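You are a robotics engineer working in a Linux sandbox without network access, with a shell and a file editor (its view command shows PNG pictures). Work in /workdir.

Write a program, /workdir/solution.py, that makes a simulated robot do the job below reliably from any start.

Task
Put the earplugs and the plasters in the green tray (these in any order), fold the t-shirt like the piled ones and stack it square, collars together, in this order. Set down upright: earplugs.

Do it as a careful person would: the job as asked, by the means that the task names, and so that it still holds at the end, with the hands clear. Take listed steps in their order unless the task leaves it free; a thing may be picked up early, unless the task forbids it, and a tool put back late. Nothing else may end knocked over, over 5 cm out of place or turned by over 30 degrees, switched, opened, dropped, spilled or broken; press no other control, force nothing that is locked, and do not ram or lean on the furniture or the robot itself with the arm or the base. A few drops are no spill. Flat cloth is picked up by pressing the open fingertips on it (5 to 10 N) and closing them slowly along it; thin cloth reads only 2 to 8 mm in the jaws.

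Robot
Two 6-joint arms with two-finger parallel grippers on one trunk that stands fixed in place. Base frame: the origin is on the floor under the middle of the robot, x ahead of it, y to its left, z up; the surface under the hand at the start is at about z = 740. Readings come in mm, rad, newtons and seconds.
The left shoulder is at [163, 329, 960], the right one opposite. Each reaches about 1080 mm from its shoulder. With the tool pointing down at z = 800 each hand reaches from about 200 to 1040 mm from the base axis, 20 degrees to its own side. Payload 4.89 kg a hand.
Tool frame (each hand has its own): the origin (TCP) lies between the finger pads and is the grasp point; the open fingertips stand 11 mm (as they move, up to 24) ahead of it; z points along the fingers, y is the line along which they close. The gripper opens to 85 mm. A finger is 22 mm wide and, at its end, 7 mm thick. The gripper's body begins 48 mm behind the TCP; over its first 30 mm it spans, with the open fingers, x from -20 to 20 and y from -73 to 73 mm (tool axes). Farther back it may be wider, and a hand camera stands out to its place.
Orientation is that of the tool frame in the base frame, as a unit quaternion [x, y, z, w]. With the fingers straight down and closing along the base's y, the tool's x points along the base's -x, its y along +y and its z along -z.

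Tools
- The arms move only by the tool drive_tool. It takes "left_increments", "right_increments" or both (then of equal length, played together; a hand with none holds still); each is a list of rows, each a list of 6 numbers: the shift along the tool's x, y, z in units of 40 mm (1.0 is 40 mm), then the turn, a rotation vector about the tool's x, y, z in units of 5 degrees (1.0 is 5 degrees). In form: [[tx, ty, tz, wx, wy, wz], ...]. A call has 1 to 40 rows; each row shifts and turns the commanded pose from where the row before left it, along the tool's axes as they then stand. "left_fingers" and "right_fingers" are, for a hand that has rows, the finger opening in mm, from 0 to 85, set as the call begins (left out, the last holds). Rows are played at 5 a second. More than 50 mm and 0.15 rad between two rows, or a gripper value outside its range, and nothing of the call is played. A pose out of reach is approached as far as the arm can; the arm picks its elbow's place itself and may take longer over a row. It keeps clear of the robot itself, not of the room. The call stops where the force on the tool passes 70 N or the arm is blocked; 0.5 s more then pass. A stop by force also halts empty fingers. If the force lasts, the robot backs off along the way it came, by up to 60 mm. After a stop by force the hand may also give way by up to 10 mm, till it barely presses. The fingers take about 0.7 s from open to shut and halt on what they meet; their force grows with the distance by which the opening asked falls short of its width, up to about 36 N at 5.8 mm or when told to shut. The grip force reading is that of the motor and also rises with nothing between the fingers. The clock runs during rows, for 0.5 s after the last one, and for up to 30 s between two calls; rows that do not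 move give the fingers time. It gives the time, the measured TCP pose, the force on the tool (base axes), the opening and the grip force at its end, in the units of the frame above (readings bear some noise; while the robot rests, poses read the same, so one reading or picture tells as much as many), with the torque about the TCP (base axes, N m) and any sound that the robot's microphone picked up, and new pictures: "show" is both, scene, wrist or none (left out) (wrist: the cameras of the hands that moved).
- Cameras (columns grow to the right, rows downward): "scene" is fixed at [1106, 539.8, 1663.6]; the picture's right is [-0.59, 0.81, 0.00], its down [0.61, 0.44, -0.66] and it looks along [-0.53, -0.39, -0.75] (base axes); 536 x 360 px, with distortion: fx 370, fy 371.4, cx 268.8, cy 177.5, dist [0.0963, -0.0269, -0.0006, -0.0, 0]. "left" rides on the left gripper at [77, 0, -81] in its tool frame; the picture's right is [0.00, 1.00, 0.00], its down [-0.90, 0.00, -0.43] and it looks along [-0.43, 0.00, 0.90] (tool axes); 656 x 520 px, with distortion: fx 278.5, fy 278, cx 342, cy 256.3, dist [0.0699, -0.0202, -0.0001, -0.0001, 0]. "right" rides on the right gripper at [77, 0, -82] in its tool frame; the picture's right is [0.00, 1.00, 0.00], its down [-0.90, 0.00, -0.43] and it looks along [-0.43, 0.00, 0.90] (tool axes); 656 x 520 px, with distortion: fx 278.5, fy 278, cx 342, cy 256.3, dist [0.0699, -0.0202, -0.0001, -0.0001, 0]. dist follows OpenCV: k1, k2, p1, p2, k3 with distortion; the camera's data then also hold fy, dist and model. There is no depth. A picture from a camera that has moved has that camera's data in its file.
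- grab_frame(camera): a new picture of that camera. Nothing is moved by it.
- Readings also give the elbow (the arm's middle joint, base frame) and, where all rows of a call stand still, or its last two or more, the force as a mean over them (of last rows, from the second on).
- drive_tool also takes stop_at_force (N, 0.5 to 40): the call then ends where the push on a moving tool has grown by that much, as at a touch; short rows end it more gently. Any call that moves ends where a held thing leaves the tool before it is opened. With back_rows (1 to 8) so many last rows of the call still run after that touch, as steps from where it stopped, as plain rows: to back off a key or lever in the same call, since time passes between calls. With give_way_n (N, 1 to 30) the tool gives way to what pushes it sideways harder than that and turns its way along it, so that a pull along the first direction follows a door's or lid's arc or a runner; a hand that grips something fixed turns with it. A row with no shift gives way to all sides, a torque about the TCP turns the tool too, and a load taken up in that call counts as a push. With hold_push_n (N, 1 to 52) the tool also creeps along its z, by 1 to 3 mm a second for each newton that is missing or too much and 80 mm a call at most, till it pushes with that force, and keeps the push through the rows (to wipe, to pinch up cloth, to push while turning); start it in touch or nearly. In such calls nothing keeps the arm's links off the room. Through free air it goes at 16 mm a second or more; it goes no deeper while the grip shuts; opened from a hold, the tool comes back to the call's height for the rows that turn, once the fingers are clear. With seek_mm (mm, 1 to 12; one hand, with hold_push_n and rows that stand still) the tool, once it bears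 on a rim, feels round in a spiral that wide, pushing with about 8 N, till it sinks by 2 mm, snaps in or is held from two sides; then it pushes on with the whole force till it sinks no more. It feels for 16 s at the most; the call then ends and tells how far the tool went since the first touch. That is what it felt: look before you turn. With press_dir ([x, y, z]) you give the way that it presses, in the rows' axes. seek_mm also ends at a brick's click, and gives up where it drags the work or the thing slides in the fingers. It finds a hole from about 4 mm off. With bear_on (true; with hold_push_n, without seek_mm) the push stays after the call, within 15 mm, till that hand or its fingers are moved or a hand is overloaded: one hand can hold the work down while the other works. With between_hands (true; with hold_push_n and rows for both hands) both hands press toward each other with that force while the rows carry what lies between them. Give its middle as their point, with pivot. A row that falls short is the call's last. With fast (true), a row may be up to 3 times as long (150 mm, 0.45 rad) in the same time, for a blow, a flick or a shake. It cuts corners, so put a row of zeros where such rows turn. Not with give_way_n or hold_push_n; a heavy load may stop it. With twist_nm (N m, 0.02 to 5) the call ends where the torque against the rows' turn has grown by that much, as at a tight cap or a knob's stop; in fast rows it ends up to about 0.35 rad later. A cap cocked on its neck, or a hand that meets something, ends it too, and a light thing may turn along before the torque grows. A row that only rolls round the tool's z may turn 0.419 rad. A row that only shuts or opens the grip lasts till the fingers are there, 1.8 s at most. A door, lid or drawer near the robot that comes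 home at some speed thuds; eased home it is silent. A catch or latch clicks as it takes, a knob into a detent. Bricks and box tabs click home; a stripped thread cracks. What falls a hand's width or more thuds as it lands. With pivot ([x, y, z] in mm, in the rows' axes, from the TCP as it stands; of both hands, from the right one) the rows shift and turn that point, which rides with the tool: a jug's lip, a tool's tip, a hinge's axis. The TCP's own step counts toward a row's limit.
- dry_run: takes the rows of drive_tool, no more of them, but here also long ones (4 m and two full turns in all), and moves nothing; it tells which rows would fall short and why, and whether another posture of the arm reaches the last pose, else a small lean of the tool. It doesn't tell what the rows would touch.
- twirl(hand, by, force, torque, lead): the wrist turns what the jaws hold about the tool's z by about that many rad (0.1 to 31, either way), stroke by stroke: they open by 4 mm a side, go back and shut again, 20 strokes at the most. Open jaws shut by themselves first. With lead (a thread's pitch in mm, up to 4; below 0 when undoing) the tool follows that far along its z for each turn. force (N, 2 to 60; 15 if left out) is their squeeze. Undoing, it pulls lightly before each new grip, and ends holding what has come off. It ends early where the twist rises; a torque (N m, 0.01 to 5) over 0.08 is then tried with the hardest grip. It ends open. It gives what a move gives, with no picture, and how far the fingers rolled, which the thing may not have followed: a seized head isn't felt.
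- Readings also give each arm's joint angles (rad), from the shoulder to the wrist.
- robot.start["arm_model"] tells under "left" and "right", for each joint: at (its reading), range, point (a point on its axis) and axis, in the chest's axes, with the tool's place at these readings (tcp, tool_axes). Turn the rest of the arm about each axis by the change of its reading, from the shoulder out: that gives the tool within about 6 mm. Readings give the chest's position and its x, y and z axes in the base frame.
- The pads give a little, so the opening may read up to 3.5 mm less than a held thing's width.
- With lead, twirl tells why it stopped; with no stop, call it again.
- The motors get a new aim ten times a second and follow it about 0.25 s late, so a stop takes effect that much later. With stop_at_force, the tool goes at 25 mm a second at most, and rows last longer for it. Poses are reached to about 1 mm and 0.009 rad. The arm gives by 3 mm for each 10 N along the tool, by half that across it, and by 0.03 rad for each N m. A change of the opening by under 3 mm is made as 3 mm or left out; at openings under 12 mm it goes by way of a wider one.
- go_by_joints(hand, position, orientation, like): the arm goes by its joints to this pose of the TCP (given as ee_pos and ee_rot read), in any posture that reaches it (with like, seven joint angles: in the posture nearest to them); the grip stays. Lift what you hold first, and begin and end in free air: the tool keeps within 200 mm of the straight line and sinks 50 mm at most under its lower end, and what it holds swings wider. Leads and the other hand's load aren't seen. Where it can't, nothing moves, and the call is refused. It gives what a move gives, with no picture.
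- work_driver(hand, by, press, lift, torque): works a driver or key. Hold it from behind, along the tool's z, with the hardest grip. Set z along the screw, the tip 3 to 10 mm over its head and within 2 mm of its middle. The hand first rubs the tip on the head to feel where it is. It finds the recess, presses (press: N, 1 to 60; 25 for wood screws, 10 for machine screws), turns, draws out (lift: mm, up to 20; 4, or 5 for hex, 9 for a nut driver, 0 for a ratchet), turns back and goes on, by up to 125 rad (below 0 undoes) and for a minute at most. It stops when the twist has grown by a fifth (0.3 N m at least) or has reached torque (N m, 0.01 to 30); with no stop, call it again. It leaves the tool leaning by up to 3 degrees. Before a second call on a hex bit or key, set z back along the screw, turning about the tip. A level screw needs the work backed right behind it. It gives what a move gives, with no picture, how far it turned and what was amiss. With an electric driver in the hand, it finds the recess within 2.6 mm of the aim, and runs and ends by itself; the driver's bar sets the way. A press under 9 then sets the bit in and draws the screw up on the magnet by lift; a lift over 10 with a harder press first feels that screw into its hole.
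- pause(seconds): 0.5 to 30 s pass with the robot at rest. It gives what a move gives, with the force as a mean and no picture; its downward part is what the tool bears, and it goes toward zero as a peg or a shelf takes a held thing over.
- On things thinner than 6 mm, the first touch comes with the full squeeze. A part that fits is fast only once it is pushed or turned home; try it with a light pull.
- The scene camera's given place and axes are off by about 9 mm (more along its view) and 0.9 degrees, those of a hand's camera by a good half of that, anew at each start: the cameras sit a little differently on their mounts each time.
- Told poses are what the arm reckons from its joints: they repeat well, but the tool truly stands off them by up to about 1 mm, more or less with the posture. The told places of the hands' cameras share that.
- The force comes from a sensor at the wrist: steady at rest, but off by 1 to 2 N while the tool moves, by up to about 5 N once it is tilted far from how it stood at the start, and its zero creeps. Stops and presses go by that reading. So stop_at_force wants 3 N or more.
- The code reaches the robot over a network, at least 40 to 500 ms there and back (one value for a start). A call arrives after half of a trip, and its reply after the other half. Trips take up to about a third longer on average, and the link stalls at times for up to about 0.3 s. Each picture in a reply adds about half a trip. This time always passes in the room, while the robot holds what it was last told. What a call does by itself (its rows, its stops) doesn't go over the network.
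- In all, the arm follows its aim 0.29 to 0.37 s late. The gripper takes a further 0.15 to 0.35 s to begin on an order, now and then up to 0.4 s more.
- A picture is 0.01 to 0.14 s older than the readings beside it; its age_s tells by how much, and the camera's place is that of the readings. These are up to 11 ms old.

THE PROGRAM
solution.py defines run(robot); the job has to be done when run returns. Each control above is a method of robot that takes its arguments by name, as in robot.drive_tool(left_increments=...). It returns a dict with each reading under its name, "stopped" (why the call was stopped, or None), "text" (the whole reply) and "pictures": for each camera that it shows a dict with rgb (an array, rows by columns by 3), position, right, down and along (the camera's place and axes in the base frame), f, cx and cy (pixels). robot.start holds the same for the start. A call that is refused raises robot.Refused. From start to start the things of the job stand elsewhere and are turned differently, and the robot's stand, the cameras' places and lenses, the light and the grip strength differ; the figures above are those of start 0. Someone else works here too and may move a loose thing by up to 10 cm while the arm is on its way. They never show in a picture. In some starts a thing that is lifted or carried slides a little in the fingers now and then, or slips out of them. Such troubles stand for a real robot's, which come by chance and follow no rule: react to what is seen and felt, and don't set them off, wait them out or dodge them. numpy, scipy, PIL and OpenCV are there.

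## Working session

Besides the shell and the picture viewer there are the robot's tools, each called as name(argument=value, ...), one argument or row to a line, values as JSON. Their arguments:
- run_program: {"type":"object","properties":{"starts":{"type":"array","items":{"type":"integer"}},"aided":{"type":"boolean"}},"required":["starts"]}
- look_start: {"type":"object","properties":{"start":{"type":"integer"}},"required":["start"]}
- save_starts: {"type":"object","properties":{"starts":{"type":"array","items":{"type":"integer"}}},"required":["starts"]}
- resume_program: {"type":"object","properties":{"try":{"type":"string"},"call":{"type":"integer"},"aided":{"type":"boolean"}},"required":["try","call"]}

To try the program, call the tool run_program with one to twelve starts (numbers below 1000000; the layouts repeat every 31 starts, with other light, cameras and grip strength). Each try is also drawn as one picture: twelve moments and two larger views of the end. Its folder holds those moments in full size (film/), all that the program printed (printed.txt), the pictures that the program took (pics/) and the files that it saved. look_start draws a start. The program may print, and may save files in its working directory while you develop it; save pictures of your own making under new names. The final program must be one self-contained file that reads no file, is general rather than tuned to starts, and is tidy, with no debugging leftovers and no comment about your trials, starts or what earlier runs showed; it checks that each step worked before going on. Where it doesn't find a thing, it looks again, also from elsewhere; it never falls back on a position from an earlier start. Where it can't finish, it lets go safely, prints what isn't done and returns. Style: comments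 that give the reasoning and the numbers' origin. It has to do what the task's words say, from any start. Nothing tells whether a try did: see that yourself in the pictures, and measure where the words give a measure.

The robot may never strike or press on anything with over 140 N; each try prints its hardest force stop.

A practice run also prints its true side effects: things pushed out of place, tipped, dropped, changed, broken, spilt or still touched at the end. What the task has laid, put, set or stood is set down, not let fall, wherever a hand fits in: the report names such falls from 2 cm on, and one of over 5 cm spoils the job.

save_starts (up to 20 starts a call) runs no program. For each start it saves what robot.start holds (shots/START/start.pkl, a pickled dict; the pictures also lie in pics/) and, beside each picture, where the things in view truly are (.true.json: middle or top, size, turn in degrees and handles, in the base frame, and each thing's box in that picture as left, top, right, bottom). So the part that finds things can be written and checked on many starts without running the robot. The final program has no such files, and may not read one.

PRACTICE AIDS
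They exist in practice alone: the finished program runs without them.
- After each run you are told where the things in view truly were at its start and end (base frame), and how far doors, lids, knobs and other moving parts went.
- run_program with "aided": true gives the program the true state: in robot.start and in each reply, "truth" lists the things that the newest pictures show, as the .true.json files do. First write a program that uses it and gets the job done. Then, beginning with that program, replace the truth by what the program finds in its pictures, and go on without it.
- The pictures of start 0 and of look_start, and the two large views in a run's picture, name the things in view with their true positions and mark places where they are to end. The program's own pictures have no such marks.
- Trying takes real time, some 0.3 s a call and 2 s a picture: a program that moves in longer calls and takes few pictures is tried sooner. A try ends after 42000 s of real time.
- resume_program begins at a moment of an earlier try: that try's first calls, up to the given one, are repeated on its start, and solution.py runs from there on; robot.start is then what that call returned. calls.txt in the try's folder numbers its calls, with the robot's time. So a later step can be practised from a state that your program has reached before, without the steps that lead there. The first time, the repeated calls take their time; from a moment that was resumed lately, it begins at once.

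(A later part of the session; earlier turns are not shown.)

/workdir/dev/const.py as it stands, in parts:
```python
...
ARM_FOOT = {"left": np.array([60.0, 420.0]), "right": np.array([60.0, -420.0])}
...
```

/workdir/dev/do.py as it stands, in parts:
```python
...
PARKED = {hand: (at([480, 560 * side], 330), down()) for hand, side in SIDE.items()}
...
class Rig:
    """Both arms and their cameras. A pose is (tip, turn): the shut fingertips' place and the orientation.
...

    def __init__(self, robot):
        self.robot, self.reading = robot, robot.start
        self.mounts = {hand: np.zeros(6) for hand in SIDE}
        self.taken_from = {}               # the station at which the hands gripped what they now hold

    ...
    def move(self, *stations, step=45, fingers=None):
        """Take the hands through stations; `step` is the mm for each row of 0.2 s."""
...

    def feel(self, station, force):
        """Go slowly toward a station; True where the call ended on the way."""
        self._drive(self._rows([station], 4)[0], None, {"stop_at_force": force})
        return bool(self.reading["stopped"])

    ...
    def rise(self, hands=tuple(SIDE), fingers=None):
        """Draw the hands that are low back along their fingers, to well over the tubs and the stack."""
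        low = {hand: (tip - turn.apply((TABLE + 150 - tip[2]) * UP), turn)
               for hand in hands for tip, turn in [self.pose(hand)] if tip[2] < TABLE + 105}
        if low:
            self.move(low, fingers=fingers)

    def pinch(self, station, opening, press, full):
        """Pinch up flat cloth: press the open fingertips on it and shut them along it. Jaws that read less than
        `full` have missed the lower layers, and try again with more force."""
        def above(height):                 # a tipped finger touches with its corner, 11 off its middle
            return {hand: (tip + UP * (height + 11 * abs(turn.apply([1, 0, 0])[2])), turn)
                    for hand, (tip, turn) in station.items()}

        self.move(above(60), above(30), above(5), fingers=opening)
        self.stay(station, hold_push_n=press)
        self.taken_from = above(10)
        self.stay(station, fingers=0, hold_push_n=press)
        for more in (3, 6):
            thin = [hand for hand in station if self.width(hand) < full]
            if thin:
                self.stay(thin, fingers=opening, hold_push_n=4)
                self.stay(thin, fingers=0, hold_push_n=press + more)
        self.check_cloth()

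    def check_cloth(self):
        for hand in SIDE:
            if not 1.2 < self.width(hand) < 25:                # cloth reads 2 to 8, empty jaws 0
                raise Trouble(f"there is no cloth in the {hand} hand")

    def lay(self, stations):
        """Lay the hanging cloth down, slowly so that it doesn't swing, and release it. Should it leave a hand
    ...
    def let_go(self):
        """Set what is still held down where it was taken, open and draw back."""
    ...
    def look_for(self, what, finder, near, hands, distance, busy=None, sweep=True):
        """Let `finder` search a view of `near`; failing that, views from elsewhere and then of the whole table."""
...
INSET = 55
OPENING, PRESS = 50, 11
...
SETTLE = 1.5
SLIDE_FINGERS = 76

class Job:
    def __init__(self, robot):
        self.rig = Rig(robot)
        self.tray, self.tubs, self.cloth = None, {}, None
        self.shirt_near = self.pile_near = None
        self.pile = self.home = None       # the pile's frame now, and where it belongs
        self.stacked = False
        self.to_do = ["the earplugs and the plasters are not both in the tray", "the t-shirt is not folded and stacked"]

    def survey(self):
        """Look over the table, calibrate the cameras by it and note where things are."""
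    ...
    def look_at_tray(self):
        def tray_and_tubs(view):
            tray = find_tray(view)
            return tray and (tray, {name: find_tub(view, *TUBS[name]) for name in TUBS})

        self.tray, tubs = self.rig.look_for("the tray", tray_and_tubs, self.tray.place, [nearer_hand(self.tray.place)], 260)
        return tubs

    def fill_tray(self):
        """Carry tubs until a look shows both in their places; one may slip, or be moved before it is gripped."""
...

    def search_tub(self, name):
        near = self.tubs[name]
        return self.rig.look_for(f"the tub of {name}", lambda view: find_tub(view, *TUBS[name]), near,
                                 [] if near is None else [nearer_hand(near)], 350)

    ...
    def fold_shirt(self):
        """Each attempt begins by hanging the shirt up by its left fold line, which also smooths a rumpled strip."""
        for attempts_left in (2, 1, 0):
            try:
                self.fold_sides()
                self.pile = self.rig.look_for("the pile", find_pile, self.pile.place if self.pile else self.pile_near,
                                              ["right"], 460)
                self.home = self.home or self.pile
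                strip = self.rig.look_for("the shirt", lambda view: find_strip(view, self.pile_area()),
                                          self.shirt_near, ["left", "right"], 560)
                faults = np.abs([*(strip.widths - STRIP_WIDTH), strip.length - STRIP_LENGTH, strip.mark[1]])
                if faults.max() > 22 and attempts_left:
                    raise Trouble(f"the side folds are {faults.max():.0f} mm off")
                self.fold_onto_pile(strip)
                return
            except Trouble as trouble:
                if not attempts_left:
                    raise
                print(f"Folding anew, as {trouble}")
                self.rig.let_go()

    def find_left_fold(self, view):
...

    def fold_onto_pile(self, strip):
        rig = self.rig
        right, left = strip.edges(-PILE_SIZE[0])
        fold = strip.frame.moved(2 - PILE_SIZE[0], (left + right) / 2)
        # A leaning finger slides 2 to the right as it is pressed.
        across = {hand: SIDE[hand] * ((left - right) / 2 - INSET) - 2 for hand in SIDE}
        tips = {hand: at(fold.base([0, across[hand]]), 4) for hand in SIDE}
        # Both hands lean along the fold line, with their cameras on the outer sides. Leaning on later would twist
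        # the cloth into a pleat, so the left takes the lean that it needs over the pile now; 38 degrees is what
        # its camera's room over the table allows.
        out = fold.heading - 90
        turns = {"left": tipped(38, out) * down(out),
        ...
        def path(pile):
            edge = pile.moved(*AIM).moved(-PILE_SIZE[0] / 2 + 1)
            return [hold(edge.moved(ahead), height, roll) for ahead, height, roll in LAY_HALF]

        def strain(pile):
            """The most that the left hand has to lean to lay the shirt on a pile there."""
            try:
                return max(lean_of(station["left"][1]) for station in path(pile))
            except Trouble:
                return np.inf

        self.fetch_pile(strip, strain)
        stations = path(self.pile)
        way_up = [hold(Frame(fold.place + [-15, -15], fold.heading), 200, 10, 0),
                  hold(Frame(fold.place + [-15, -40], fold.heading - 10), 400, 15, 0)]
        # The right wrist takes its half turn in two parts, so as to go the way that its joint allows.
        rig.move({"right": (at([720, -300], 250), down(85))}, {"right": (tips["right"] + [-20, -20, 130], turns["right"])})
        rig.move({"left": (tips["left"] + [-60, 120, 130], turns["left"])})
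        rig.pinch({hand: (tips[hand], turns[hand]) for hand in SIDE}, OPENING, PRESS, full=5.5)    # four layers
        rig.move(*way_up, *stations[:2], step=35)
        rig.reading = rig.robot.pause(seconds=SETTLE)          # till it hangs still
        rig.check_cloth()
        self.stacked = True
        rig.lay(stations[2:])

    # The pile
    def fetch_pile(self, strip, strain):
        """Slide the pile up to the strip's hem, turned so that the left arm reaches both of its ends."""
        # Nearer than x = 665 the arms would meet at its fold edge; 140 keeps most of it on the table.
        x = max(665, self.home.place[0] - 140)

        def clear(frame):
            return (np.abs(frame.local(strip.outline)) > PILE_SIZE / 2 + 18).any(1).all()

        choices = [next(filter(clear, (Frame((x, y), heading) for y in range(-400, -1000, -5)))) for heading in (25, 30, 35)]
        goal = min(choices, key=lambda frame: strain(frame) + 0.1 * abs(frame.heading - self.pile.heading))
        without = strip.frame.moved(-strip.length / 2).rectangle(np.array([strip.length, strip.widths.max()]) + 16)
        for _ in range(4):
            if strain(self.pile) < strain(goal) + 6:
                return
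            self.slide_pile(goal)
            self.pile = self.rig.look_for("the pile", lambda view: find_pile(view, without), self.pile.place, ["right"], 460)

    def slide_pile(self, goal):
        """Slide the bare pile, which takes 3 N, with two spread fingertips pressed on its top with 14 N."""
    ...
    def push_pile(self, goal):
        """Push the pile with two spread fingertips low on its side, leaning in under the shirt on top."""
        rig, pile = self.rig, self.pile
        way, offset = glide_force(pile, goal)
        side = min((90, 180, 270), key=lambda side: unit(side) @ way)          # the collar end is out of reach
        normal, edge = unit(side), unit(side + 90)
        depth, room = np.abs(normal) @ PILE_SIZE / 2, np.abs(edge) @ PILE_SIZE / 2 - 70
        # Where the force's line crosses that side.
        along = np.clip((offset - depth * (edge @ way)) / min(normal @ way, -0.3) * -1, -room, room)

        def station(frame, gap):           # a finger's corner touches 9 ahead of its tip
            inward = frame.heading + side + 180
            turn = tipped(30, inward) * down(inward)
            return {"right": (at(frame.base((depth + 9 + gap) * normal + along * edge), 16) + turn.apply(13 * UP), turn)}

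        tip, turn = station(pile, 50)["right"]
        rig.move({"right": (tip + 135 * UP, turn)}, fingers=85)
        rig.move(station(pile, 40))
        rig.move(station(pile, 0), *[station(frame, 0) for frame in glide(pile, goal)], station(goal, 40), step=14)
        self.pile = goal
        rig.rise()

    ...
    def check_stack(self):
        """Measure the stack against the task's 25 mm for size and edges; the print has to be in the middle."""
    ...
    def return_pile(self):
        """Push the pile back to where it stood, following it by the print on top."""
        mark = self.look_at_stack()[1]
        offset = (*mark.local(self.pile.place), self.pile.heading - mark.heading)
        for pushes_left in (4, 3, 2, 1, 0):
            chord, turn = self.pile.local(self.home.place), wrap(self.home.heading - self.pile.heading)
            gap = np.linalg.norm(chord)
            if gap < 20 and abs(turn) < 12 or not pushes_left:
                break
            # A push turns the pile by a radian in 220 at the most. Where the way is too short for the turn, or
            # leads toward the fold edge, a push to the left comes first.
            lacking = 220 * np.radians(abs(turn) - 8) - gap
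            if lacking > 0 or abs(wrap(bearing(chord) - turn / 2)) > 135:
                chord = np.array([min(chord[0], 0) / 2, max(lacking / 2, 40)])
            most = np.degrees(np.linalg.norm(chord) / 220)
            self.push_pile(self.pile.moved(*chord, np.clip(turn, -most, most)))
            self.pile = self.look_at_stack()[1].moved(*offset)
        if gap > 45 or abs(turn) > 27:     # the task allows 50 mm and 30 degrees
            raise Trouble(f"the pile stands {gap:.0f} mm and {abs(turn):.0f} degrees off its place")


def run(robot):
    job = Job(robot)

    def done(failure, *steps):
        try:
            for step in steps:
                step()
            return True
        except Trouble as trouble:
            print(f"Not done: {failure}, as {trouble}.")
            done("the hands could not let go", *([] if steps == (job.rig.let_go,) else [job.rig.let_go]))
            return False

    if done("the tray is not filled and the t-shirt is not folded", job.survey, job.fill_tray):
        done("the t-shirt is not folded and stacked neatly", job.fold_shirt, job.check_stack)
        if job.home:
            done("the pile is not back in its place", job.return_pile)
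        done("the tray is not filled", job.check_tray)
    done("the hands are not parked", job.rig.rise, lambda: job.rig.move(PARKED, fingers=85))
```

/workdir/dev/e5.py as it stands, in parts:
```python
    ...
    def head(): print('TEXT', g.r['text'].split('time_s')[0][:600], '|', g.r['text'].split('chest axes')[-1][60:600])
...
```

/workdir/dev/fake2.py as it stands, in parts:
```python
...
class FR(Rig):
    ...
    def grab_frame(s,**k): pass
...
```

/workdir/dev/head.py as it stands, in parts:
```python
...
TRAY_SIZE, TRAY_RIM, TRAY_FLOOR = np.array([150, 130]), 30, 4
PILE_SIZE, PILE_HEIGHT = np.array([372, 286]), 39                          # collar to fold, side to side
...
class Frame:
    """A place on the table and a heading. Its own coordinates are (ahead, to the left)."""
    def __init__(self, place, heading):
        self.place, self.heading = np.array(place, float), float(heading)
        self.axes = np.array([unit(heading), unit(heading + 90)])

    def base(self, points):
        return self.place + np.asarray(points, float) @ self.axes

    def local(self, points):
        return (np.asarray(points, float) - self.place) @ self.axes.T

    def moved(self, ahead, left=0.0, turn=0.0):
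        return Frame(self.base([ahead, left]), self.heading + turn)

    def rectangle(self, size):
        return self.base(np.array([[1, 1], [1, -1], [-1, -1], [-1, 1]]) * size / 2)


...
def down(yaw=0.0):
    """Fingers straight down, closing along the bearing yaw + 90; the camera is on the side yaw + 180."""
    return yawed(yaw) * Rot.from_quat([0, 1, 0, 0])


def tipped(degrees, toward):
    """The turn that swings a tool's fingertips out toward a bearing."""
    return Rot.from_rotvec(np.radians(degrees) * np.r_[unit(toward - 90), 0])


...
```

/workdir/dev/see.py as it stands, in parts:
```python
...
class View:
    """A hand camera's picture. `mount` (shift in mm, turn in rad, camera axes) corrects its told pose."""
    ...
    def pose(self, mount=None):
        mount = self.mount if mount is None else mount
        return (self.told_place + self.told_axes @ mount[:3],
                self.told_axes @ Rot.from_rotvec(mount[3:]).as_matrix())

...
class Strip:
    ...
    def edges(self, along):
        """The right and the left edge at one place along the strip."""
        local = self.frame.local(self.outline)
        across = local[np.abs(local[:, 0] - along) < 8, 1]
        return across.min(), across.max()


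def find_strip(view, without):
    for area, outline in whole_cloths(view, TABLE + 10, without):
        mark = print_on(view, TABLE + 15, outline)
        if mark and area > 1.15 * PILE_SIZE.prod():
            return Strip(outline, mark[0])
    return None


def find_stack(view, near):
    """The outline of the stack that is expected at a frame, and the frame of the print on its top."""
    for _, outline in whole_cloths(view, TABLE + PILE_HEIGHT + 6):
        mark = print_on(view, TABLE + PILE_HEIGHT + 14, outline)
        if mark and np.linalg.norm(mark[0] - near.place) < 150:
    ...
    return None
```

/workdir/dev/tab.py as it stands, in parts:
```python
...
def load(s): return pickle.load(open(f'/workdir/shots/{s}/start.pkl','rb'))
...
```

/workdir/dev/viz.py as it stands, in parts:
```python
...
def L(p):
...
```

```bash
cd /workdir; python3 - <<'E'
s=open('dev/do.py').read()
def rep(a,b):
    global s
    assert s.count(a)==1,(s.count(a),a)
    s=s.replace(a,b)
rep('''        self.stacked = False
        self.to_do = ["the earplugs and the plasters are not both in the tray", "the t-shirt is not folded and stacked"]
''','')
rep('''    def search_tub(self, name):''','''    def check_tray(self):
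        """The shirt has swung close by, so see that the tubs still stand in the tray."""
        self.tubs = self.look_at_tray()
        if any(seen is None or (np.abs(self.tray.local(seen)) > TRAY_SIZE / 2).any() for seen in self.tubs.values()):
            self.fill_tray()

    def search_tub(self, name):''')
rep('''                self.fold_onto_pile(strip)
                return
            except Trouble as trouble:
                if not attempts_left:
                    raise
                print(f"Folding anew, as {trouble}")
                self.rig.let_go()
''','''                way_down = self.hang_over_pile(strip)
                break
            except Trouble as trouble:
                if not attempts_left:
                    raise
                print(f"Folding anew, as {trouble}")
                self.rig.let_go()
        self.rig.lay(way_down)
''')
rep('''    def fold_onto_pile(self, strip):
''','''    def hang_over_pile(self, strip):
        """Lift the strip by its middle and hang it over the pile. Gives the stations that lay it down."""
''')
rep('''        rig.reading = rig.robot.pause(seconds=SETTLE)          # till it hangs still
        rig.check_cloth()
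        self.stacked = True
        rig.lay(stations[2:])
''','''        rig.pause(SETTLE)
        rig.check_cloth()
        return stations[2:]
''')
rep('''    def feel(self, station, force):''','''    def pause(self, seconds):
        self.reading = self.robot.pause(seconds=seconds)

    def feel(self, station, force):''')
rep('''        along = np.clip((offset - depth * (edge @ way)) / min(normal @ way, -0.3) * -1, -room, room)''',
    '''        along = np.clip((offset - depth * (edge @ way)) / max(-normal @ way, 0.3), -room, room)''')
rep('''            except Trouble:
                return np.inf
''','''            except Trouble:
                return 180
''')
rep('''            if strain(self.pile) < strain(goal) + 6:''','''            if strain(self.pile) < min(strain(goal) + 6, 90):''')
i=s.index('def run(robot):')
s=s[:i]+'''def attempt(rig, failure, *steps):
    """Take steps in turn. After a trouble, say what isn't done and let go."""
    try:
        for step in steps:
            step()
        return True
    except Trouble as trouble:
        print(f"Not done: {failure}, as {trouble}.")
    try:
        rig.let_go()
    except Trouble as trouble:
        print(f"The hands could not draw back, as {trouble}.")
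    return False


def run(robot):
    rig = Rig(robot)
    job = Job(rig)
    if attempt(rig, "the tray is not filled and the t-shirt is not folded", job.survey, job.fill_tray):
        attempt(rig, "the t-shirt is not folded and stacked neatly", job.fold_shirt, job.check_stack)
        if job.home:
            attempt(rig, "the pile is not back in its place", job.return_pile)
        attempt(rig, "the tray is not filled", job.check_tray)
    attempt(rig, "the hands are not parked", rig.park)
'''
rep('''    def __init__(self, robot):
        self.rig = Rig(robot)
''','''    def __init__(self, rig):
        self.rig = rig
''')
rep('''    def pinch(self, station''','''    def park(self):
        self.rise()
        self.move(PARKED, fingers=85)

    def pinch(self, station''')
open('dev/do.py','w').write(s)
E
cat > dev/mk.sh <<'E'
cd /workdir
if [ "$1" = final ]; then cat dev/head.py dev/see.py dev/do.py > solution.py; else cat dev/head.py dev/see.py dev/do.py dev/log.py dev/var.py > solution.py; fi
python3 -m py_compile solution.py
E
cat > dev/log.py <<'E'


# ---- development logging
import os, sys, time, pickle, traceback, re
np.set_printoptions(precision=1, suppress=True, linewidth=220)
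START = int(re.findall(r'start(\d+)', os.getcwd())[-1]) if 'start' in os.getcwd() else -1
_log = open('log.txt', 'w', buffering=1); _t0 = time.time(); _n = [0]; _seen = []
def note(*a): print('>>', *[round(x, 1) if isinstance(x, float) else x for x in a], file=_log)
_drive0, _view0, _run0, _look0, _cal0 = Rig._drive, Rig.view, run, Rig.look_for, calibrate
def _drive1(self, rows, fingers, options):
    _drive0(self, rows, fingers, options); r = self.reading; _n[0] += 1
    f = sys._getframe(2)
    while f.f_code.co_name in ('pinch', 'rise', 'lay', 'release'): f = f.f_back
    print(f"#{_n[0]} t{r['time_s']:.0f} r{time.time()-_t0:.0f} {f.f_code.co_name}:{sys._getframe(1).f_code.co_name}", *[f"|{h[0]} {np.round(self.pose(h)[0]).astype(int).tolist()} F{np.round(r[h+'_wrist_force']).astype(int).tolist()} w{r[h+'_grip_width']}".replace(', ', ',') for h in rows], (r['stopped'] or '')[:90], [(k, r[k]) for k in r if k not in self.robot.start and k != 'truth' and 'mean force' not in k and 'joints allow' not in k] or '', file=_log)
def _view1(self, hand):
    r = self.robot.grab_frame(camera=hand); _n[0] += 1
    pickle.dump(dict(r['pictures'][hand], hand=hand, mount=self.mounts[hand].copy(), truth=r.get('truth')), open(f'v{_n[0]:03d}_{hand}.pkl', 'wb'))
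    print(f'#{_n[0]} view {hand}', file=_log)
    return View(r['pictures'][hand], hand, self.mounts[hand])
def _look1(self, what, *a, **k):
    r = _look0(self, what, *a, **k)
    if what == 'the pile': note('pile', r.place, r.heading)
    elif isinstance(r, Strip): note('strip', r.frame.place, r.frame.heading, 'len', r.length, 'w', np.round(r.widths[::-2]).astype(int), 'mark', r.mark)
    elif 'stack' in what:
        note('stack' if _seen else 'packet', r[1].place, r[1].heading); _seen.append(r)
    elif what == 'the tray': note('tray', *((r[0].place, r[0].heading, r[1]) if isinstance(r, tuple) else (r.place, r.heading)))
    else: note(what, r)
    return r
_pause0, _check0 = Rig.pause, Job.check_stack
def _pause1(self, s): _pause0(self, s); _n[0] += 1
def _check1(self):
    try: _check0(self)
    finally:
        if _seen:
            l = self.pile.local(_seen[-1][0]); note('size', np.ptp(l, axis=0), 'over', l.max(0) - PILE_SIZE / 2, -l.min(0) - PILE_SIZE / 2, 'print', self.pile.local(_seen[-1][1].place), _seen[-1][1].heading - self.pile.heading)
def calibrate(v, m):
    g = _cal0(v, m); note('cal', len(g), float(np.median(g))); return g
Rig._drive, Rig.view, Rig.look_for, Rig.pause, Job.check_stack = _drive1, _view1, _look1, _pause1, _check1
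def run(robot):
    globals().update(VARIANTS.get(START, {})); note('variant', VARIANTS.get(START))
    try: _run0(robot)
    except Exception: traceback.print_exc(file=_log); print('FAILED', repr(sys.exc_info()[1]))
VARIANTS = {}
E
cat > dev/var.py <<'E'
def _run0(robot):
    rig = Rig(robot); job = Job(rig)
    job.survey(); job.fill_tray()
    shirt = rig.look_for("the shirt", job.find_left_fold, job.shirt_near, ["right", "left"], 590)
    job.pile = job.home = rig.look_for("the pile", find_pile, job.pile_near, ["right"], 460)
    # a short slide that stays clear of the open shirt, then back
    goal = Frame((max(665, job.home.place[0] - 140), job.home.place[1] - 25), 28)
    note('goal', goal.place, goal.heading)
    job.slide_pile(goal)
    job.pile = rig.look_for("the pile", find_pile, job.pile.place, ["right"], 460)
    note('error', goal.local(job.pile.place), job.pile.heading - goal.heading)
    job.check_stack()
    job.return_pile(); note('home error', job.home.local(job.pile.place), job.pile.heading - job.home.heading)
    job.check_tray(); rig.park()
E
bash dev/mk.sh; cat > dev/t6.py <<'E'
import sys,glob,re,os,time; sys.path.insert(0,'dev')
from viz import L
exec(open('dev/head.py').read()+open('dev/see.py').read())
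np.set_printoptions(precision=0,suppress=True,linewidth=200)
def V(p):
    c=L(p); return View(c,c['hand'],c['mount'])
for d in sorted(glob.glob('runs/01[5-9]_*')):
    t=open(d+'/log.txt').read()
    for m in re.finditer(r'#(\d+) view (\w+)\n>> (packet|strip)',t):
        p=re.findall(r'>> pile \[\s*(\S+)\s+(\S+)\s*\] (\S+)',t[:m.start()])[-1]; pile=Frame([float(p[0]),float(p[1])],float(p[2]))
        v=V(f'{d}/v{int(m[1]):03d}_{m[2]}.pkl')
        if m[3]=='packet':
            r=find_stack(v,pile)
            if r: l=pile.local(r[0]); print(d,'packet',np.ptp(l,axis=0),pile.local(r[1].place),round(r[1].heading-pile.heading))
            else: print(d,'NO PACKET')
        else:
            s=find_strip(v,pile.rectangle(PILE_SIZE+30)); print(d,'strip',s and (round(s.length),s.widths[::-2],s.mark),end=' ')
E
python3 dev/t6.py
```

```text
runs/015_start63 strip (688, array([277., 278., 283., 284., 281., 276.]), array([-172.,    3.])) runs/015_start64 strip (691, array([282., 282., 283., 282., 285., 280.]), array([-171.,   -1.])) runs/015_start66 strip (685, array([276., 273., 274., 273., 274., 276.]), array([-168.,    1.])) runs/015_start67 strip (687, array([277., 279., 280., 279., 286., 288.]), array([-168.,    2.])) runs/015_start68 strip (688, array([285., 284., 286., 285., 286., 285.]), array([-170.,    1.])) runs/015_start75 strip (688, array([283., 277., 283., 280., 282., 280.]), array([-172.,    3.])) runs/015_start78 strip (688, array([285., 285., 285., 287., 286., 285.]), array([-171.,    3.])) runs/016_start62 strip (689, array([277., 276., 279., 276., 272., 272.]), array([-171.,    0.])) runs/016_start62 packet [373. 346.] [6. 1.] 0
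runs/016_start64 strip (686, array([269., 266., 269., 268., 271., 274.]), array([-171.,   -7.])) runs/016_start64 packet [378. 314.] [15. -6.] -3
runs/016_start66 strip (691, array([277., 280., 284., 280., 283., 280.]), array([-171.,    1.])) runs/016_start66 packet [381. 366.] [8. 9.] 4
runs/016_start67 strip (685, array([283., 280., 278., 276., 275., 275.]), array([-167.,    2.])) runs/016_start67 packet [377. 344.] [ 8. -6.] -3
runs/016_start75 strip (689, array([283., 280., 280., 274., 272., 272.]), array([-173.,    0.])) runs/016_start75 packet [374. 346.] [11. -5.] -1
runs/016_start78 strip (692, array([285., 284., 287., 283., 278., 278.]), array([-172.,    3.])) runs/016_start78 packet [383. 349.] [14. -0.] 1
runs/017_start62 strip (687, array([250., 250., 246., 242., 243., 246.]), array([-169.,    0.])) runs/017_start64 strip (689, array([248., 248., 252., 253., 250., 250.]), array([-172.,   -5.])) runs/017_start66 strip (686, array([257., 258., 261., 256., 256., 260.]), array([-170.,    7.])) runs/017_start66 packet [370. 322.] [10. 13.] 2
runs/017_start67 strip (687, array([260., 261., 260., 259., 255., 255.]), array([-171.,    8.])) runs/017_start67 packet [380. 319.] [18.  4.] 0
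runs/017_start75 strip (688, array([262., 266., 264., 263., 262., 261.]), array([-172.,   -2.])) runs/017_start75 packet [373. 309.] [ 4. -2.] -1
runs/017_start78 strip (685, array([258., 257., 256., 256., 255., 257.]), array([-170.,    3.])) runs/017_start78 packet [377. 307.] [12.  6.] -1
runs/018_start64 strip (685, array([255., 260., 262., 264., 268., 270.]), array([-162.,   -8.])) runs/018_start64 packet [374. 312.] [17. -6.] -1
runs/018_start66 strip (687, array([267., 265., 267., 267., 270., 268.]), array([-170.,   -3.])) runs/018_start66 packet [379. 320.] [14.  1.] -1
runs/018_start67 strip (691, array([283., 285., 285., 286., 284., 281.]), array([-170.,    5.])) runs/018_start67 packet [381. 334.] [10. 14.] 2
runs/018_start71 strip (692, array([276., 276., 271., 269., 271., 272.]), array([-170.,   -1.])) runs/018_start71 packet [375. 316.] [12. -7.] 0
runs/018_start75 strip (690, array([266., 266., 264., 260., 261., 257.]), array([-170.,   -3.])) runs/018_start75 packet [382. 313.] [15. -0.] 2
runs/018_start78 strip (687, array([267., 264., 268., 269., 272., 272.]), array([-170.,   -4.])) runs/018_start78 packet [377. 309.] [10. -8.] -3
runs/019_start64 strip (688, array([254., 256., 255., 256., 260., 264.]), array([-171.,   -4.])) runs/019_start64 packet [374. 302.] [5. 3.] 4
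runs/019_start66 strip (684, array([263., 260., 260., 262., 261., 263.]), array([-168.,    3.])) runs/019_start66 packet [378. 293.] [20. -3.] -1
runs/019_start67 strip (688, array([266., 265., 272., 272., 272., 273.]), array([-171.,    6.])) runs/019_start67 packet [380. 327.] [8. 2.] -1
runs/019_start71 strip (687, array([259., 256., 259., 257., 256., 257.]), array([-171.,    3.])) runs/019_start71 packet [373. 317.] [-5. 15.] 3
runs/019_start75 strip (690, array([270., 268., 267., 267., 264., 258.]), array([-172.,   11.])) runs/019_start75 packet [379. 328.] [9. 8.] 2
runs/019_start78 strip (688, array([265., 267., 264., 260., 259., 263.]), array([-171.,    1.])) runs/019_start78 packet [374. 308.] [ 8. -0.] -2
```

run_program(
  starts=[110,111,112,113,114,128],
  aided=true,
)

```text
start 110: the program ran to its end; ended at 111 s after 56 calls; force stops 0; side effects: none; picture: runs/021_start110/film.png
truly, at the start (base frame, mm): earplugs middle [760.0, 483.0, 766.0], turned -32.0 degrees; green tray top [548.0, 410.0, 744.0], turned -90.0 degrees; plasters middle [726.0, -245.0, 762.0], turned -84.0 degrees; orange t-shirt middle [757.0, 71.0, 750.0], its own corners (two of the hem, then the upper outer ends) [[500.0, 256.0, 742.0], [524.0, -218.0, 750.0], [897.0, -243.0, 743.0], [821.0, 438.0, 766.0]], the middle of its top edge [985.0, 114.0, 742.0], 70% lying open; green tray middle [548.0, 410.0, 755.0], turned -90.0 degrees; folded orange t-shirt middle [678.0, -469.0, 769.0], turned -84.0 degrees; folded orange t-shirt middle [683.0, -470.0, 749.0], turned -86.0 degrees
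truly, at the end (base frame, mm): earplugs middle [548.0, 442.0, 770.0], turned -32.0 degrees; green tray top [548.0, 410.0, 744.0], turned -90.0 degrees; plasters middle [549.0, 375.0, 766.0], turned -74.0 degrees; orange t-shirt middle [757.0, 71.0, 750.0], its own corners (two of the hem, then the upper outer ends) [[500.0, 256.0, 742.0], [524.0, -218.0, 750.0], [897.0, -243.0, 743.0], [821.0, 438.0, 766.0]], the middle of its top edge [985.0, 114.0, 742.0], 70% lying open; folded orange t-shirt middle [650.0, -460.0, 769.0], turned -76.0 degrees; folded orange t-shirt middle [656.0, -471.0, 749.0], turned -76.0 degrees; green tray middle [548.0, 410.0, 755.0], turned -90.0 degrees
FAILED Trouble('the right hand stopped short of [ 414. -442.  745.]')

start 111: the program ran to its end; ended at 124 s after 56 calls; force stops 0; side effects: wj pile was pushed out of place; picture: runs/021_start111/film.png
truly, at the start (base frame, mm): earplugs middle [676.0, 514.0, 766.0], turned 172.0 degrees; green tray top [548.0, 410.0, 744.0], turned -90.0 degrees; plasters middle [680.0, -244.0, 762.0], turned -90.0 degrees; orange t-shirt middle [757.0, 71.0, 750.0], its own corners (two of the hem, then the upper outer ends) [[500.0, 256.0, 742.0], [524.0, -218.0, 750.0], [897.0, -243.0, 743.0], [821.0, 438.0, 766.0]], the middle of its top edge [985.0, 114.0, 742.0], 70% lying open; green tray middle [548.0, 410.0, 755.0], turned -90.0 degrees
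truly, at the end (base frame, mm): earplugs middle [549.0, 444.0, 770.0], turned -171.0 degrees; green tray top [548.0, 410.0, 744.0], turned -90.0 degrees; plasters middle [549.0, 376.0, 766.0], turned -90.0 degrees; orange t-shirt middle [757.0, 71.0, 750.0], its own corners (two of the hem, then the upper outer ends) [[500.0, 256.0, 742.0], [524.0, -218.0, 750.0], [897.0, -243.0, 743.0], [821.0, 438.0, 766.0]], the middle of its top edge [985.0, 114.0, 742.0], 70% lying open; folded orange t-shirt middle [647.0, -466.0, 769.0], turned -77.0 degrees; folded orange t-shirt middle [654.0, -476.0, 749.0], turned -78.0 degrees; green tray middle [548.0, 410.0, 755.0], turned -90.0 degrees
FAILED Trouble('the right hand stopped short of [ 411. -445.  745.]')

start 112: the program ran to its end; ended at 115 s after 63 calls; force stops 0; side effects: none; picture: runs/021_start112/film.png
truly, at the start (base frame, mm): earplugs middle [747.0, 315.0, 766.0], turned -104.0 degrees; green tray top [548.0, 260.0, 744.0], turned -90.0 degrees; plasters middle [729.0, -415.0, 762.0], turned -81.0 degrees; orange t-shirt middle [757.0, -79.0, 750.0], its own corners (two of the hem, then the upper outer ends) [[500.0, 106.0, 742.0], [524.0, -368.0, 750.0], [897.0, -393.0, 743.0], [821.0, 288.0, 766.0]], the middle of its top edge [985.0, -36.0, 742.0], 70% lying open; green tray middle [548.0, 260.0, 755.0], turned -90.0 degrees
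truly, at the end (base frame, mm): earplugs middle [549.0, 292.0, 770.0], turned -119.0 degrees; green tray top [548.0, 260.0, 744.0], turned -90.0 degrees; plasters middle [546.0, 225.0, 766.0], turned -80.0 degrees; orange t-shirt middle [757.0, -79.0, 750.0], its own corners (two of the hem, then the upper outer ends) [[500.0, 106.0, 742.0], [524.0, -368.0, 750.0], [897.0, -393.0, 743.0], [821.0, 288.0, 766.0]], the middle of its top edge [985.0, -36.0, 742.0], 70% lying open; folded orange t-shirt middle [692.0, -628.0, 769.0], turned -81.0 degrees; folded orange t-shirt middle [682.0, -640.0, 749.0], turned -79.0 degrees

start 113: the program ran to its end; ended at 87 s after 46 calls; force stops 0; side effects: wj pile was pushed out of place; picture: runs/021_start113/film.png
truly, at the start (base frame, mm): earplugs middle [745.0, 253.0, 766.0], turned -95.0 degrees; green tray top [598.0, 260.0, 744.0], turned -90.0 degrees; plasters middle [672.0, -421.0, 762.0], turned -100.0 degrees; orange t-shirt middle [807.0, -79.0, 750.0], its own corners (two of the hem, then the upper outer ends) [[550.0, 106.0, 742.0], [574.0, -368.0, 750.0], [947.0, -393.0, 743.0], [871.0, 288.0, 766.0]], the middle of its top edge [1035.0, -36.0, 742.0], 70% lying open; green tray middle [598.0, 260.0, 755.0], turned -90.0 degrees; folded orange t-shirt middle [738.0, -631.0, 769.0], turned -89.0 degrees; folded orange t-shirt middle [744.0, -639.0, 749.0], turned -92.0 degrees
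truly, at the end (base frame, mm): earplugs middle [598.0, 294.0, 770.0], turned -79.0 degrees; green tray top [598.0, 260.0, 744.0], turned -90.0 degrees; plasters middle [597.0, 225.0, 766.0], turned -99.0 degrees; orange t-shirt middle [807.0, -79.0, 750.0], its own corners (two of the hem, then the upper outer ends) [[550.0, 106.0, 742.0], [574.0, -368.0, 750.0], [947.0, -393.0, 743.0], [871.0, 288.0, 766.0]], the middle of its top edge [1035.0, -36.0, 742.0], 70% lying open; folded orange t-shirt middle [659.0, -650.0, 769.0], turned -65.0 degrees
FAILED Trouble("the folded shirt is 26 mm off the pile's size or place")

start 114: the program ran to its end; ended at 162 s after 82 calls; force stops 0; side effects: none; picture: runs/021_start114/film.png
truly, at the start (base frame, mm): earplugs middle [643.0, 449.0, 766.0], turned -155.0 degrees; green tray top [498.0, 360.0, 744.0], turned -90.0 degrees; plasters middle [662.0, -286.0, 762.0], turned -94.0 degrees; orange t-shirt middle [707.0, 21.0, 750.0], its own corners (two of the hem, then the upper outer ends) [[450.0, 206.0, 742.0], [474.0, -268.0, 750.0], [847.0, -293.0, 743.0], [771.0, 388.0, 766.0]], the middle of its top edge [935.0, 64.0, 742.0], 70% lying open; green tray middle [498.0, 360.0, 755.0], turned -90.0 degrees
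truly, at the end (base frame, mm): earplugs middle [499.0, 392.0, 770.0], turned -157.0 degrees; green tray top [498.0, 360.0, 744.0], turned -90.0 degrees; plasters middle [498.0, 328.0, 766.0], turned -95.0 degrees; orange t-shirt middle [707.0, 21.0, 750.0], its own corners (two of the hem, then the upper outer ends) [[450.0, 206.0, 742.0], [474.0, -268.0, 750.0], [847.0, -293.0, 743.0], [771.0, 388.0, 766.0]], the middle of its top edge [935.0, 64.0, 742.0], 70% lying open; folded orange t-shirt middle [655.0, -521.0, 769.0], turned -98.0 degrees; folded orange t-shirt middle [654.0, -518.0, 749.0], turned -90.0 degrees; green tray middle [498.0, 360.0, 755.0], turned -90.0 degrees
Looking again, as the jaws read 0.0 mm where the earplugs should be

start 128: the program ran to its end; ended at 82 s after 46 calls; force stops 0; side effects: none; picture: runs/021_start128/film.png
truly, at the start (base frame, mm): earplugs middle [723.0, 398.0, 766.0], turned -102.0 degrees; green tray top [548.0, 410.0, 744.0], turned -90.0 degrees; plasters middle [672.0, -244.0, 762.0], turned -67.0 degrees; orange t-shirt middle [757.0, 71.0, 750.0], its own corners (two of the hem, then the upper outer ends) [[500.0, 256.0, 742.0], [524.0, -218.0, 750.0], [897.0, -243.0, 743.0], [821.0, 438.0, 766.0]], the middle of its top edge [985.0, 114.0, 742.0], 70% lying open; green tray middle [548.0, 410.0, 755.0], turned -90.0 degrees
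truly, at the end (base frame, mm): earplugs middle [549.0, 442.0, 770.0], turned -131.0 degrees; green tray top [548.0, 410.0, 744.0], turned -90.0 degrees; plasters middle [546.0, 376.0, 766.0], turned -66.0 degrees; orange t-shirt middle [757.0, 71.0, 750.0], its own corners (two of the hem, then the upper outer ends) [[500.0, 256.0, 742.0], [524.0, -218.0, 750.0], [897.0, -243.0, 743.0], [821.0, 438.0, 766.0]], the middle of its top edge [985.0, 114.0, 742.0], 70% lying open; green tray middle [548.0, 410.0, 755.0], turned -90.0 degrees; folded orange t-shirt middle [665.0, -496.0, 769.0], turned -87.0 degrees
FAILED Trouble("the folded shirt is 25 mm off the pile's size or place")
```

```bash
cd /workdir; for s in 110 111 112 113 114 128; do echo "== $s"; sed -n '/>> pile/,$p' runs/021_start$s/log.txt | grep ">>" | cut -c1-200; done; sed -n '/>> size/,$p' runs/021_start110/log.txt | grep -v "^ " | cut -c1-200 | tail -8; grep -n "0\.0 \|w0\.\|carry" runs/021_start114/log.txt | head -12 | cut -c1-200
```

```text
== 110
>> pile [ 681.3 -469.2] 6.9
>> goal [ 665.  -494.2] 28.0
>> pile [ 665.9 -490.9] 24.0
>> error [2.4 2.4] -4.0
>> packet [ 662.4 -490.6] 24.0
>> size [348.5 277.2] over [-23.3  -4.1] [-0.2 -4.7] print [-3.1  1.7] -0.0
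>> stack [ 662.4 -490.7] 23.9
>> stack [ 649.4 -458.4] 13.6
== 111
>> pile [ 705.4 -476. ] 0.0
>> goal [ 665. -501.] 28.0
>> pile [ 662.3 -498.1] 22.6
>> error [-1.   3.8] -5.4
>> packet [ 658.4 -499. ] 21.9
>> size [347.2 276.9] over [-25.6  -5.3] [ 0.8 -3.8] print [-3.9  0.6] -0.7
>> stack [ 658.3 -498.3] 21.9
>> stack [ 645.7 -466.1] 11.9
== 112
>> pile [ 695.5 -643.4] 4.5
>> goal [ 665.  -668.4] 28.0
>> pile [ 662.7 -664.6] 25.5
>> error [-0.2  4.4] -2.5
>> packet [ 659.  -664.5] 25.0
>> size [347.9 277.7] over [-24.1  -4.2] [ 0.  -4.1] print [-3.3  1.7] -0.5
>> stack [ 659.6 -664.7] 24.9
>> stack [ 645.3 -634.2] 15.4
>> stack [ 691.4 -629.6] 8.8
>> home error [ 0. 13.] 4.8
>> tray [547.2 260.9] 90.2 {'earplugs': array([548.8, 293.6]), 'plasters': array([545.5, 225.5])}
== 113
>> pile [ 740.6 -631.3] 0.0
>> goal [ 665.  -656.3] 28.0
>> pile [ 661.8 -648.6] 24.8
>> error [0.8 8.2] -3.2
>> packet [ 658.9 -648.2] 24.4
>> size [345.9 275.3] over [-23.4  -5.3] [-2.7 -5.4] print [-2.5  1.7] -0.4
== 114
>> pile [ 663.6 -527.7] -11.8
>> goal [ 665.  -552.7] 28.0
>> pile [ 664.9 -558. ] 23.2
>> error [-2.6 -4.6] -4.8
>> packet [ 661.5 -558. ] 22.6
>> size [350.1 276.3] over [-23.4  -5.6] [ 1.5 -4.2] print [-3.1  1.4] -0.6
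>> stack [ 661.5 -557.8] 22.5
>> stack [ 648.5 -526.4] 12.4
>> stack [ 641.8 -493. ] 2.5
>> stack [ 655.8 -522.4] -8.4
>> home error [-5.7  2.3] 4.1
>> tray [499.1 360.6] 89.8 {'earplugs': array([500. , 392.7]), 'plasters': array([498.1, 328.8])}
== 128
>> pile [ 668.7 -496.8] 0.0
>> goal [ 665.  -521.8] 28.0
>> pile [ 668.4 -497. ] 2.0
>> error [14.7 20.3] -26.0
>> packet [ 664.8 -497.5] 2.5
>> size [346.9 277. ] over [-24.4  -4.7] [-0.7 -4.3] print [-3.6 -0.4] 0.5
#52 t103 r294 push_pile:move |r [622,-725,871] F[0,0,-1] w85.0  
#53 t106 r302 look:move |l [480,560,1070] F[0,1,0] w85.0 |r [606,-454,1180] F[1,-1,0] w85.0  
#54 view right
>> stack [ 649.4 -458.4] 13.6
#55 t109 r310 push_pile:move |r [407,-443,883] F[1,0,-1] w85.0  [('right hand out of reach, approached as far as the arm can', "row 9 (row 9: the arm would meet the robot's body; short by 4.0 mm and 0
#56 t110 r313 push_pile:move |r [407,-443,882] F[2,0,-1] w85.0  [('right hand out of reach, approached as far as the arm can', "row 1 (row 1: the arm would meet the robot's body; short by 33.0 mm and 
Traceback (most recent call last):
<run_path>.Trouble: the right hand stopped short of [ 414. -442.  745.]
12:#10 t18 r56 carry:move |r [481,-560,1070] F[0,0,0] w85.3 |l [644,450,845] F[0,0,0] w85.3  
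14:#12 t20 r62 carry:move |l [644,450,815] F[0,0,0] w66.3  
15:#13 t23 r70 carry:feel |l [645,450,765] F[0,0,0] w66.3  
16:#14 t25 r75 carry:stay |l [645,450,765] F[0,0,0] w0.0  
28:#23 t42 r119 carry:move |r [479,-559,1071] F[0,0,0] w85.3 |l [726,460,846] F[0,0,1] w85.3  
30:#25 t43 r125 carry:move |l [727,462,815] F[0,0,0] w66.0  
31:#26 t47 r133 carry:feel |l [726,463,765] F[0,0,0] w66.0  
32:#27 t49 r139 carry:stay |l [727,463,765] F[0,0,3] w43.7  
36:#30 t56 r163 carry:move |l [499,394,783] F[0,0,0] w43.7  
37:#31 t58 r169 carry:feel |l [499,394,769] F[0,0,1] w43.7 stopped in row 6 (left hand): the force on the tool changed by as much as was asked; the c [('stopped in row 6 (left hand)', "the force on th
38:#32 t60 r172 carry:stay |l [499,394,769] F[0,0,0] w60.1  
39:#33 t61 r175 carry:move |l [499,394,890] F[0,0,0] w60.1  
```

```bash
cd /workdir; python3 dev/pk2.py 021
```

```text
(no output)
```

View /workdir/v/a.png

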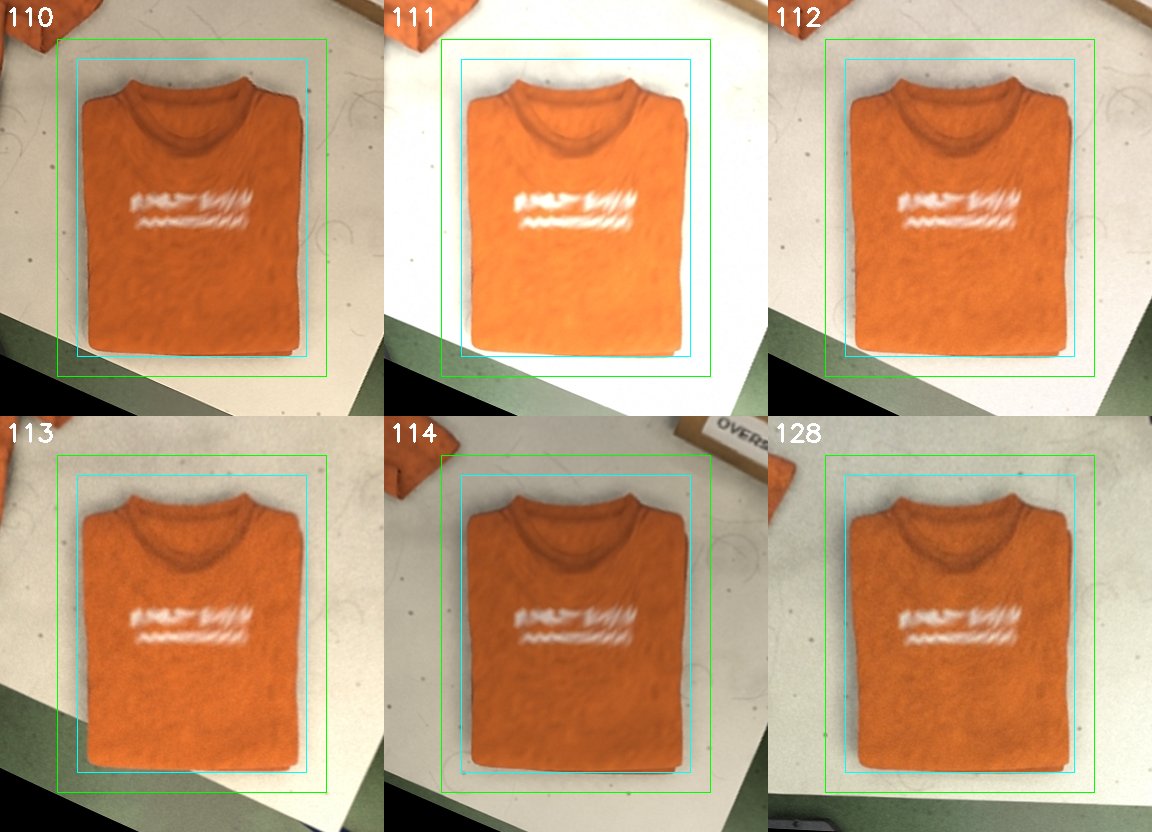

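```bash
cd /workdir; python3 - <<'E'
import json,glob
for f in sorted(glob.glob('shots/*/pics/*scene.true.json'))[:4]:
    for t in json.load(open(f)) if isinstance(json.load(open(f)),list) else json.load(open(f)).get('things',[]):
        if 'shirt' in t['name']: print(f, {k:v for k,v in t.items() if k!='box'})
E
ls shots | head -3; ls shots/0 shots/0/pics; sed -n '/>> goal/,/>> error/p' runs/021_start128/log.txt | cut -c1-330; grep "#55" runs/021_start110/log.txt | cut -c1-700
```

```text
shots/0/pics/000_scene.true.json {'name': 'orange t-shirt', 'centre': [807.0, -129.0, 750.0], 'corners': [[937.0, -467.0, 745.0], [876.0, 246.0, 742.0], [550.0, 56.0, 742.0], [574.0, -417.0, 750.0]], 'top_z': 785.0, 'own_corners': [[550.0, 56.0, 742.0], [574.0, -417.0, 750.0], [947.0, -443.0, 743.0], [871.0, 239.0, 766.0]], 'lies_open': 0.7, 'neck': [1035.0, -86.0, 742.0]}
shots/0/pics/000_scene.true.json {'name': 'folded orange t-shirt', 'centre': [798.0, -683.0, 769.0], 'size': [286.0, 372.0, 20.0], 'yaw': -80.0, 'tilt': 0, 'foot_top_z': [760.0, 779.0]}
shots/0/pics/000_scene.true.json {'name': 'folded orange t-shirt', 'centre': [803.0, -682.0, 749.0], 'size': [286.0, 372.0, 20.0], 'yaw': -82.0, 'tilt': 0, 'foot_top_z': [736.0, 762.0]}
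shots/1/pics/000_scene.true.json {'name': 'orange t-shirt', 'centre': [757.0, -29.0, 750.0], 'corners': [[887.0, -367.0, 745.0], [826.0, 346.0, 742.0], [500.0, 156.0, 742.0], [524.0, -318.0, 750.0]], 'top_z': 785.0, 'own_corners': [[500.0, 156.0, 742.0], [524.0, -318.0, 750.0], [897.0, -343.0, 743.0], [821.0, 338.0, 766.0]], 'lies_open': 0.7, 'neck': [985.0, 14.0, 742.0]}
shots/10/pics/000_scene.true.json {'name': 'orange t-shirt', 'centre': [757.0, 21.0, 750.0], 'corners': [[887.0, -317.0, 745.0], [826.0, 396.0, 742.0], [500.0, 206.0, 742.0], [524.0, -268.0, 750.0]], 'top_z': 785.0, 'own_corners': [[500.0, 206.0, 742.0], [524.0, -268.0, 750.0], [897.0, -293.0, 743.0], [821.0, 388.0, 766.0]], 'lies_open': 0.7, 'neck': [985.0, 64.0, 742.0]}
shots/11/pics/000_scene.true.json {'name': 'orange t-shirt', 'centre': [807.0, -129.0, 750.0], 'corners': [[937.0, -467.0, 745.0], [876.0, 246.0, 742.0], [550.0, 56.0, 742.0], [574.0, -418.0, 750.0]], 'top_z': 785.0, 'own_corners': [[550.0, 56.0, 742.0], [574.0, -418.0, 750.0], [947.0, -443.0, 743.0], [871.0, 238.0, 766.0]], 'lies_open': 0.7, 'neck': [1035.0, -86.0, 742.0]}
0
1
10
shots/0:
pics
start.pkl

shots/0/pics:
000_left.json
000_left.png
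000_left.true.json
000_right.json
000_right.png
000_right.true.json
000_scene.json
000_scene.png
000_scene.true.json
>> goal [ 665.  -521.8] 28.0
#38 t73 r204 slide_pile:move |l [481,561,1070] F[0,0,0] w75.8 |r [569,-456,877] F[0,0,0] w75.8  
#39 t74 r207 slide_pile:move |r [567,-454,772] F[0,0,0] w75.8  
#40 t76 r210 slide_pile:stay |r [568,-454,766] F[-2,1,9] w77.3  
#41 t77 r216 slide_pile:wipe |r [567,-461,767] F[0,-2,5] w77.0 stopped in row 3 (right hand): the held thing left the tool; the commanded pose is now the [('stopped in row 3 (right hand)', 'the held thing left the tool; the commanded pose is now the measured one')]
#42 t78 r221 slide_pile:move |r [566,-460,888] F[0,0,0] w85.1  
#43 t80 r226 look:move |l [480,560,1070] F[1,0,0] w85.1 |r [632,-450,1200] F[1,0,0] w85.1  
#44 view right
>> pile [ 668.4 -497. ] 2.0
>> error [14.7 20.3] -26.0
#55 t109 r310 push_pile:move |r [407,-443,883] F[1,0,-1] w85.0  [('right hand out of reach, approached as far as the arm can', "row 9 (row 9: the arm would meet the robot's body; short by 4.0 mm and 0.0 rad)")]
```

```bash
cd /workdir; python3 - <<'E'
s=open('dev/do.py').read()
def rep(a,b):
    global s
    assert s.count(a)==1,(s.count(a),a)
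    s=s.replace(a,b)
rep('''
        def station(frame, gap):           # a finger's corner touches 9 ahead of its tip
            inward = frame.heading + side + 180
            turn = tipped(30, inward) * down(inward)
''','''        # Leaning, the wrist comes toward the robot; it must stay 290 from the arm's foot to clear the body.
        to_spare = np.linalg.norm(pile.base((depth + 60) * normal + along * edge) - ARM_FOOT["right"]) - 290
        lean = np.clip(np.degrees(to_spare / 266), 0, 30) if side == 180 else 30

        def station(frame, gap):           # a finger's corner touches 9 ahead of its tip
            inward = frame.heading + side + 180
            turn = tipped(lean, inward) * down(inward)
''')
rep('SLIDE_FINGERS = 76','SLIDE_FINGERS = 85\nFOLD_AT = 366')
rep('''        right, left = strip.edges(-PILE_SIZE[0])
        fold = strip.frame.moved(2 - PILE_SIZE[0], (left + right) / 2)''','''        right, left = strip.edges(-FOLD_AT)
        fold = strip.frame.moved(-FOLD_AT, (left + right) / 2)''')
rep('if gap < 20 and abs(turn) < 12 or','if gap < 25 and abs(turn) < 14 or')
open('dev/do.py','w').write(s)
E
cat > dev/var.py <<'E'
VARIANTS = {141: dict(), 142: dict(INSET=62), 145: dict(), 124: dict(INSET=62), 146: dict(), 144: dict(INSET=62, OPENING=60)}
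E
cat > dev/sum.sh <<'E'
for d in runs/$1_*; do echo "== $d $(head -1 $d/log.txt | cut -c12-150)"; grep ">> strip\|>> pile\|>> size\|>> stack\|hang_over_pile:[ms].*|l.*|r\|Trouble:\|Error" $d/log.txt | sed -E 's/array//g; s/.*hang_over_pile:.*\|l.* (w[0-9.]+) \|r.* (w[0-9.]+).*/\1\2/; s/ +/ /g; s/>> //' | cut -c1-170 | tr '\n' ';'; echo; done
E
bash dev/mk.sh
```

```text
(no output)
```

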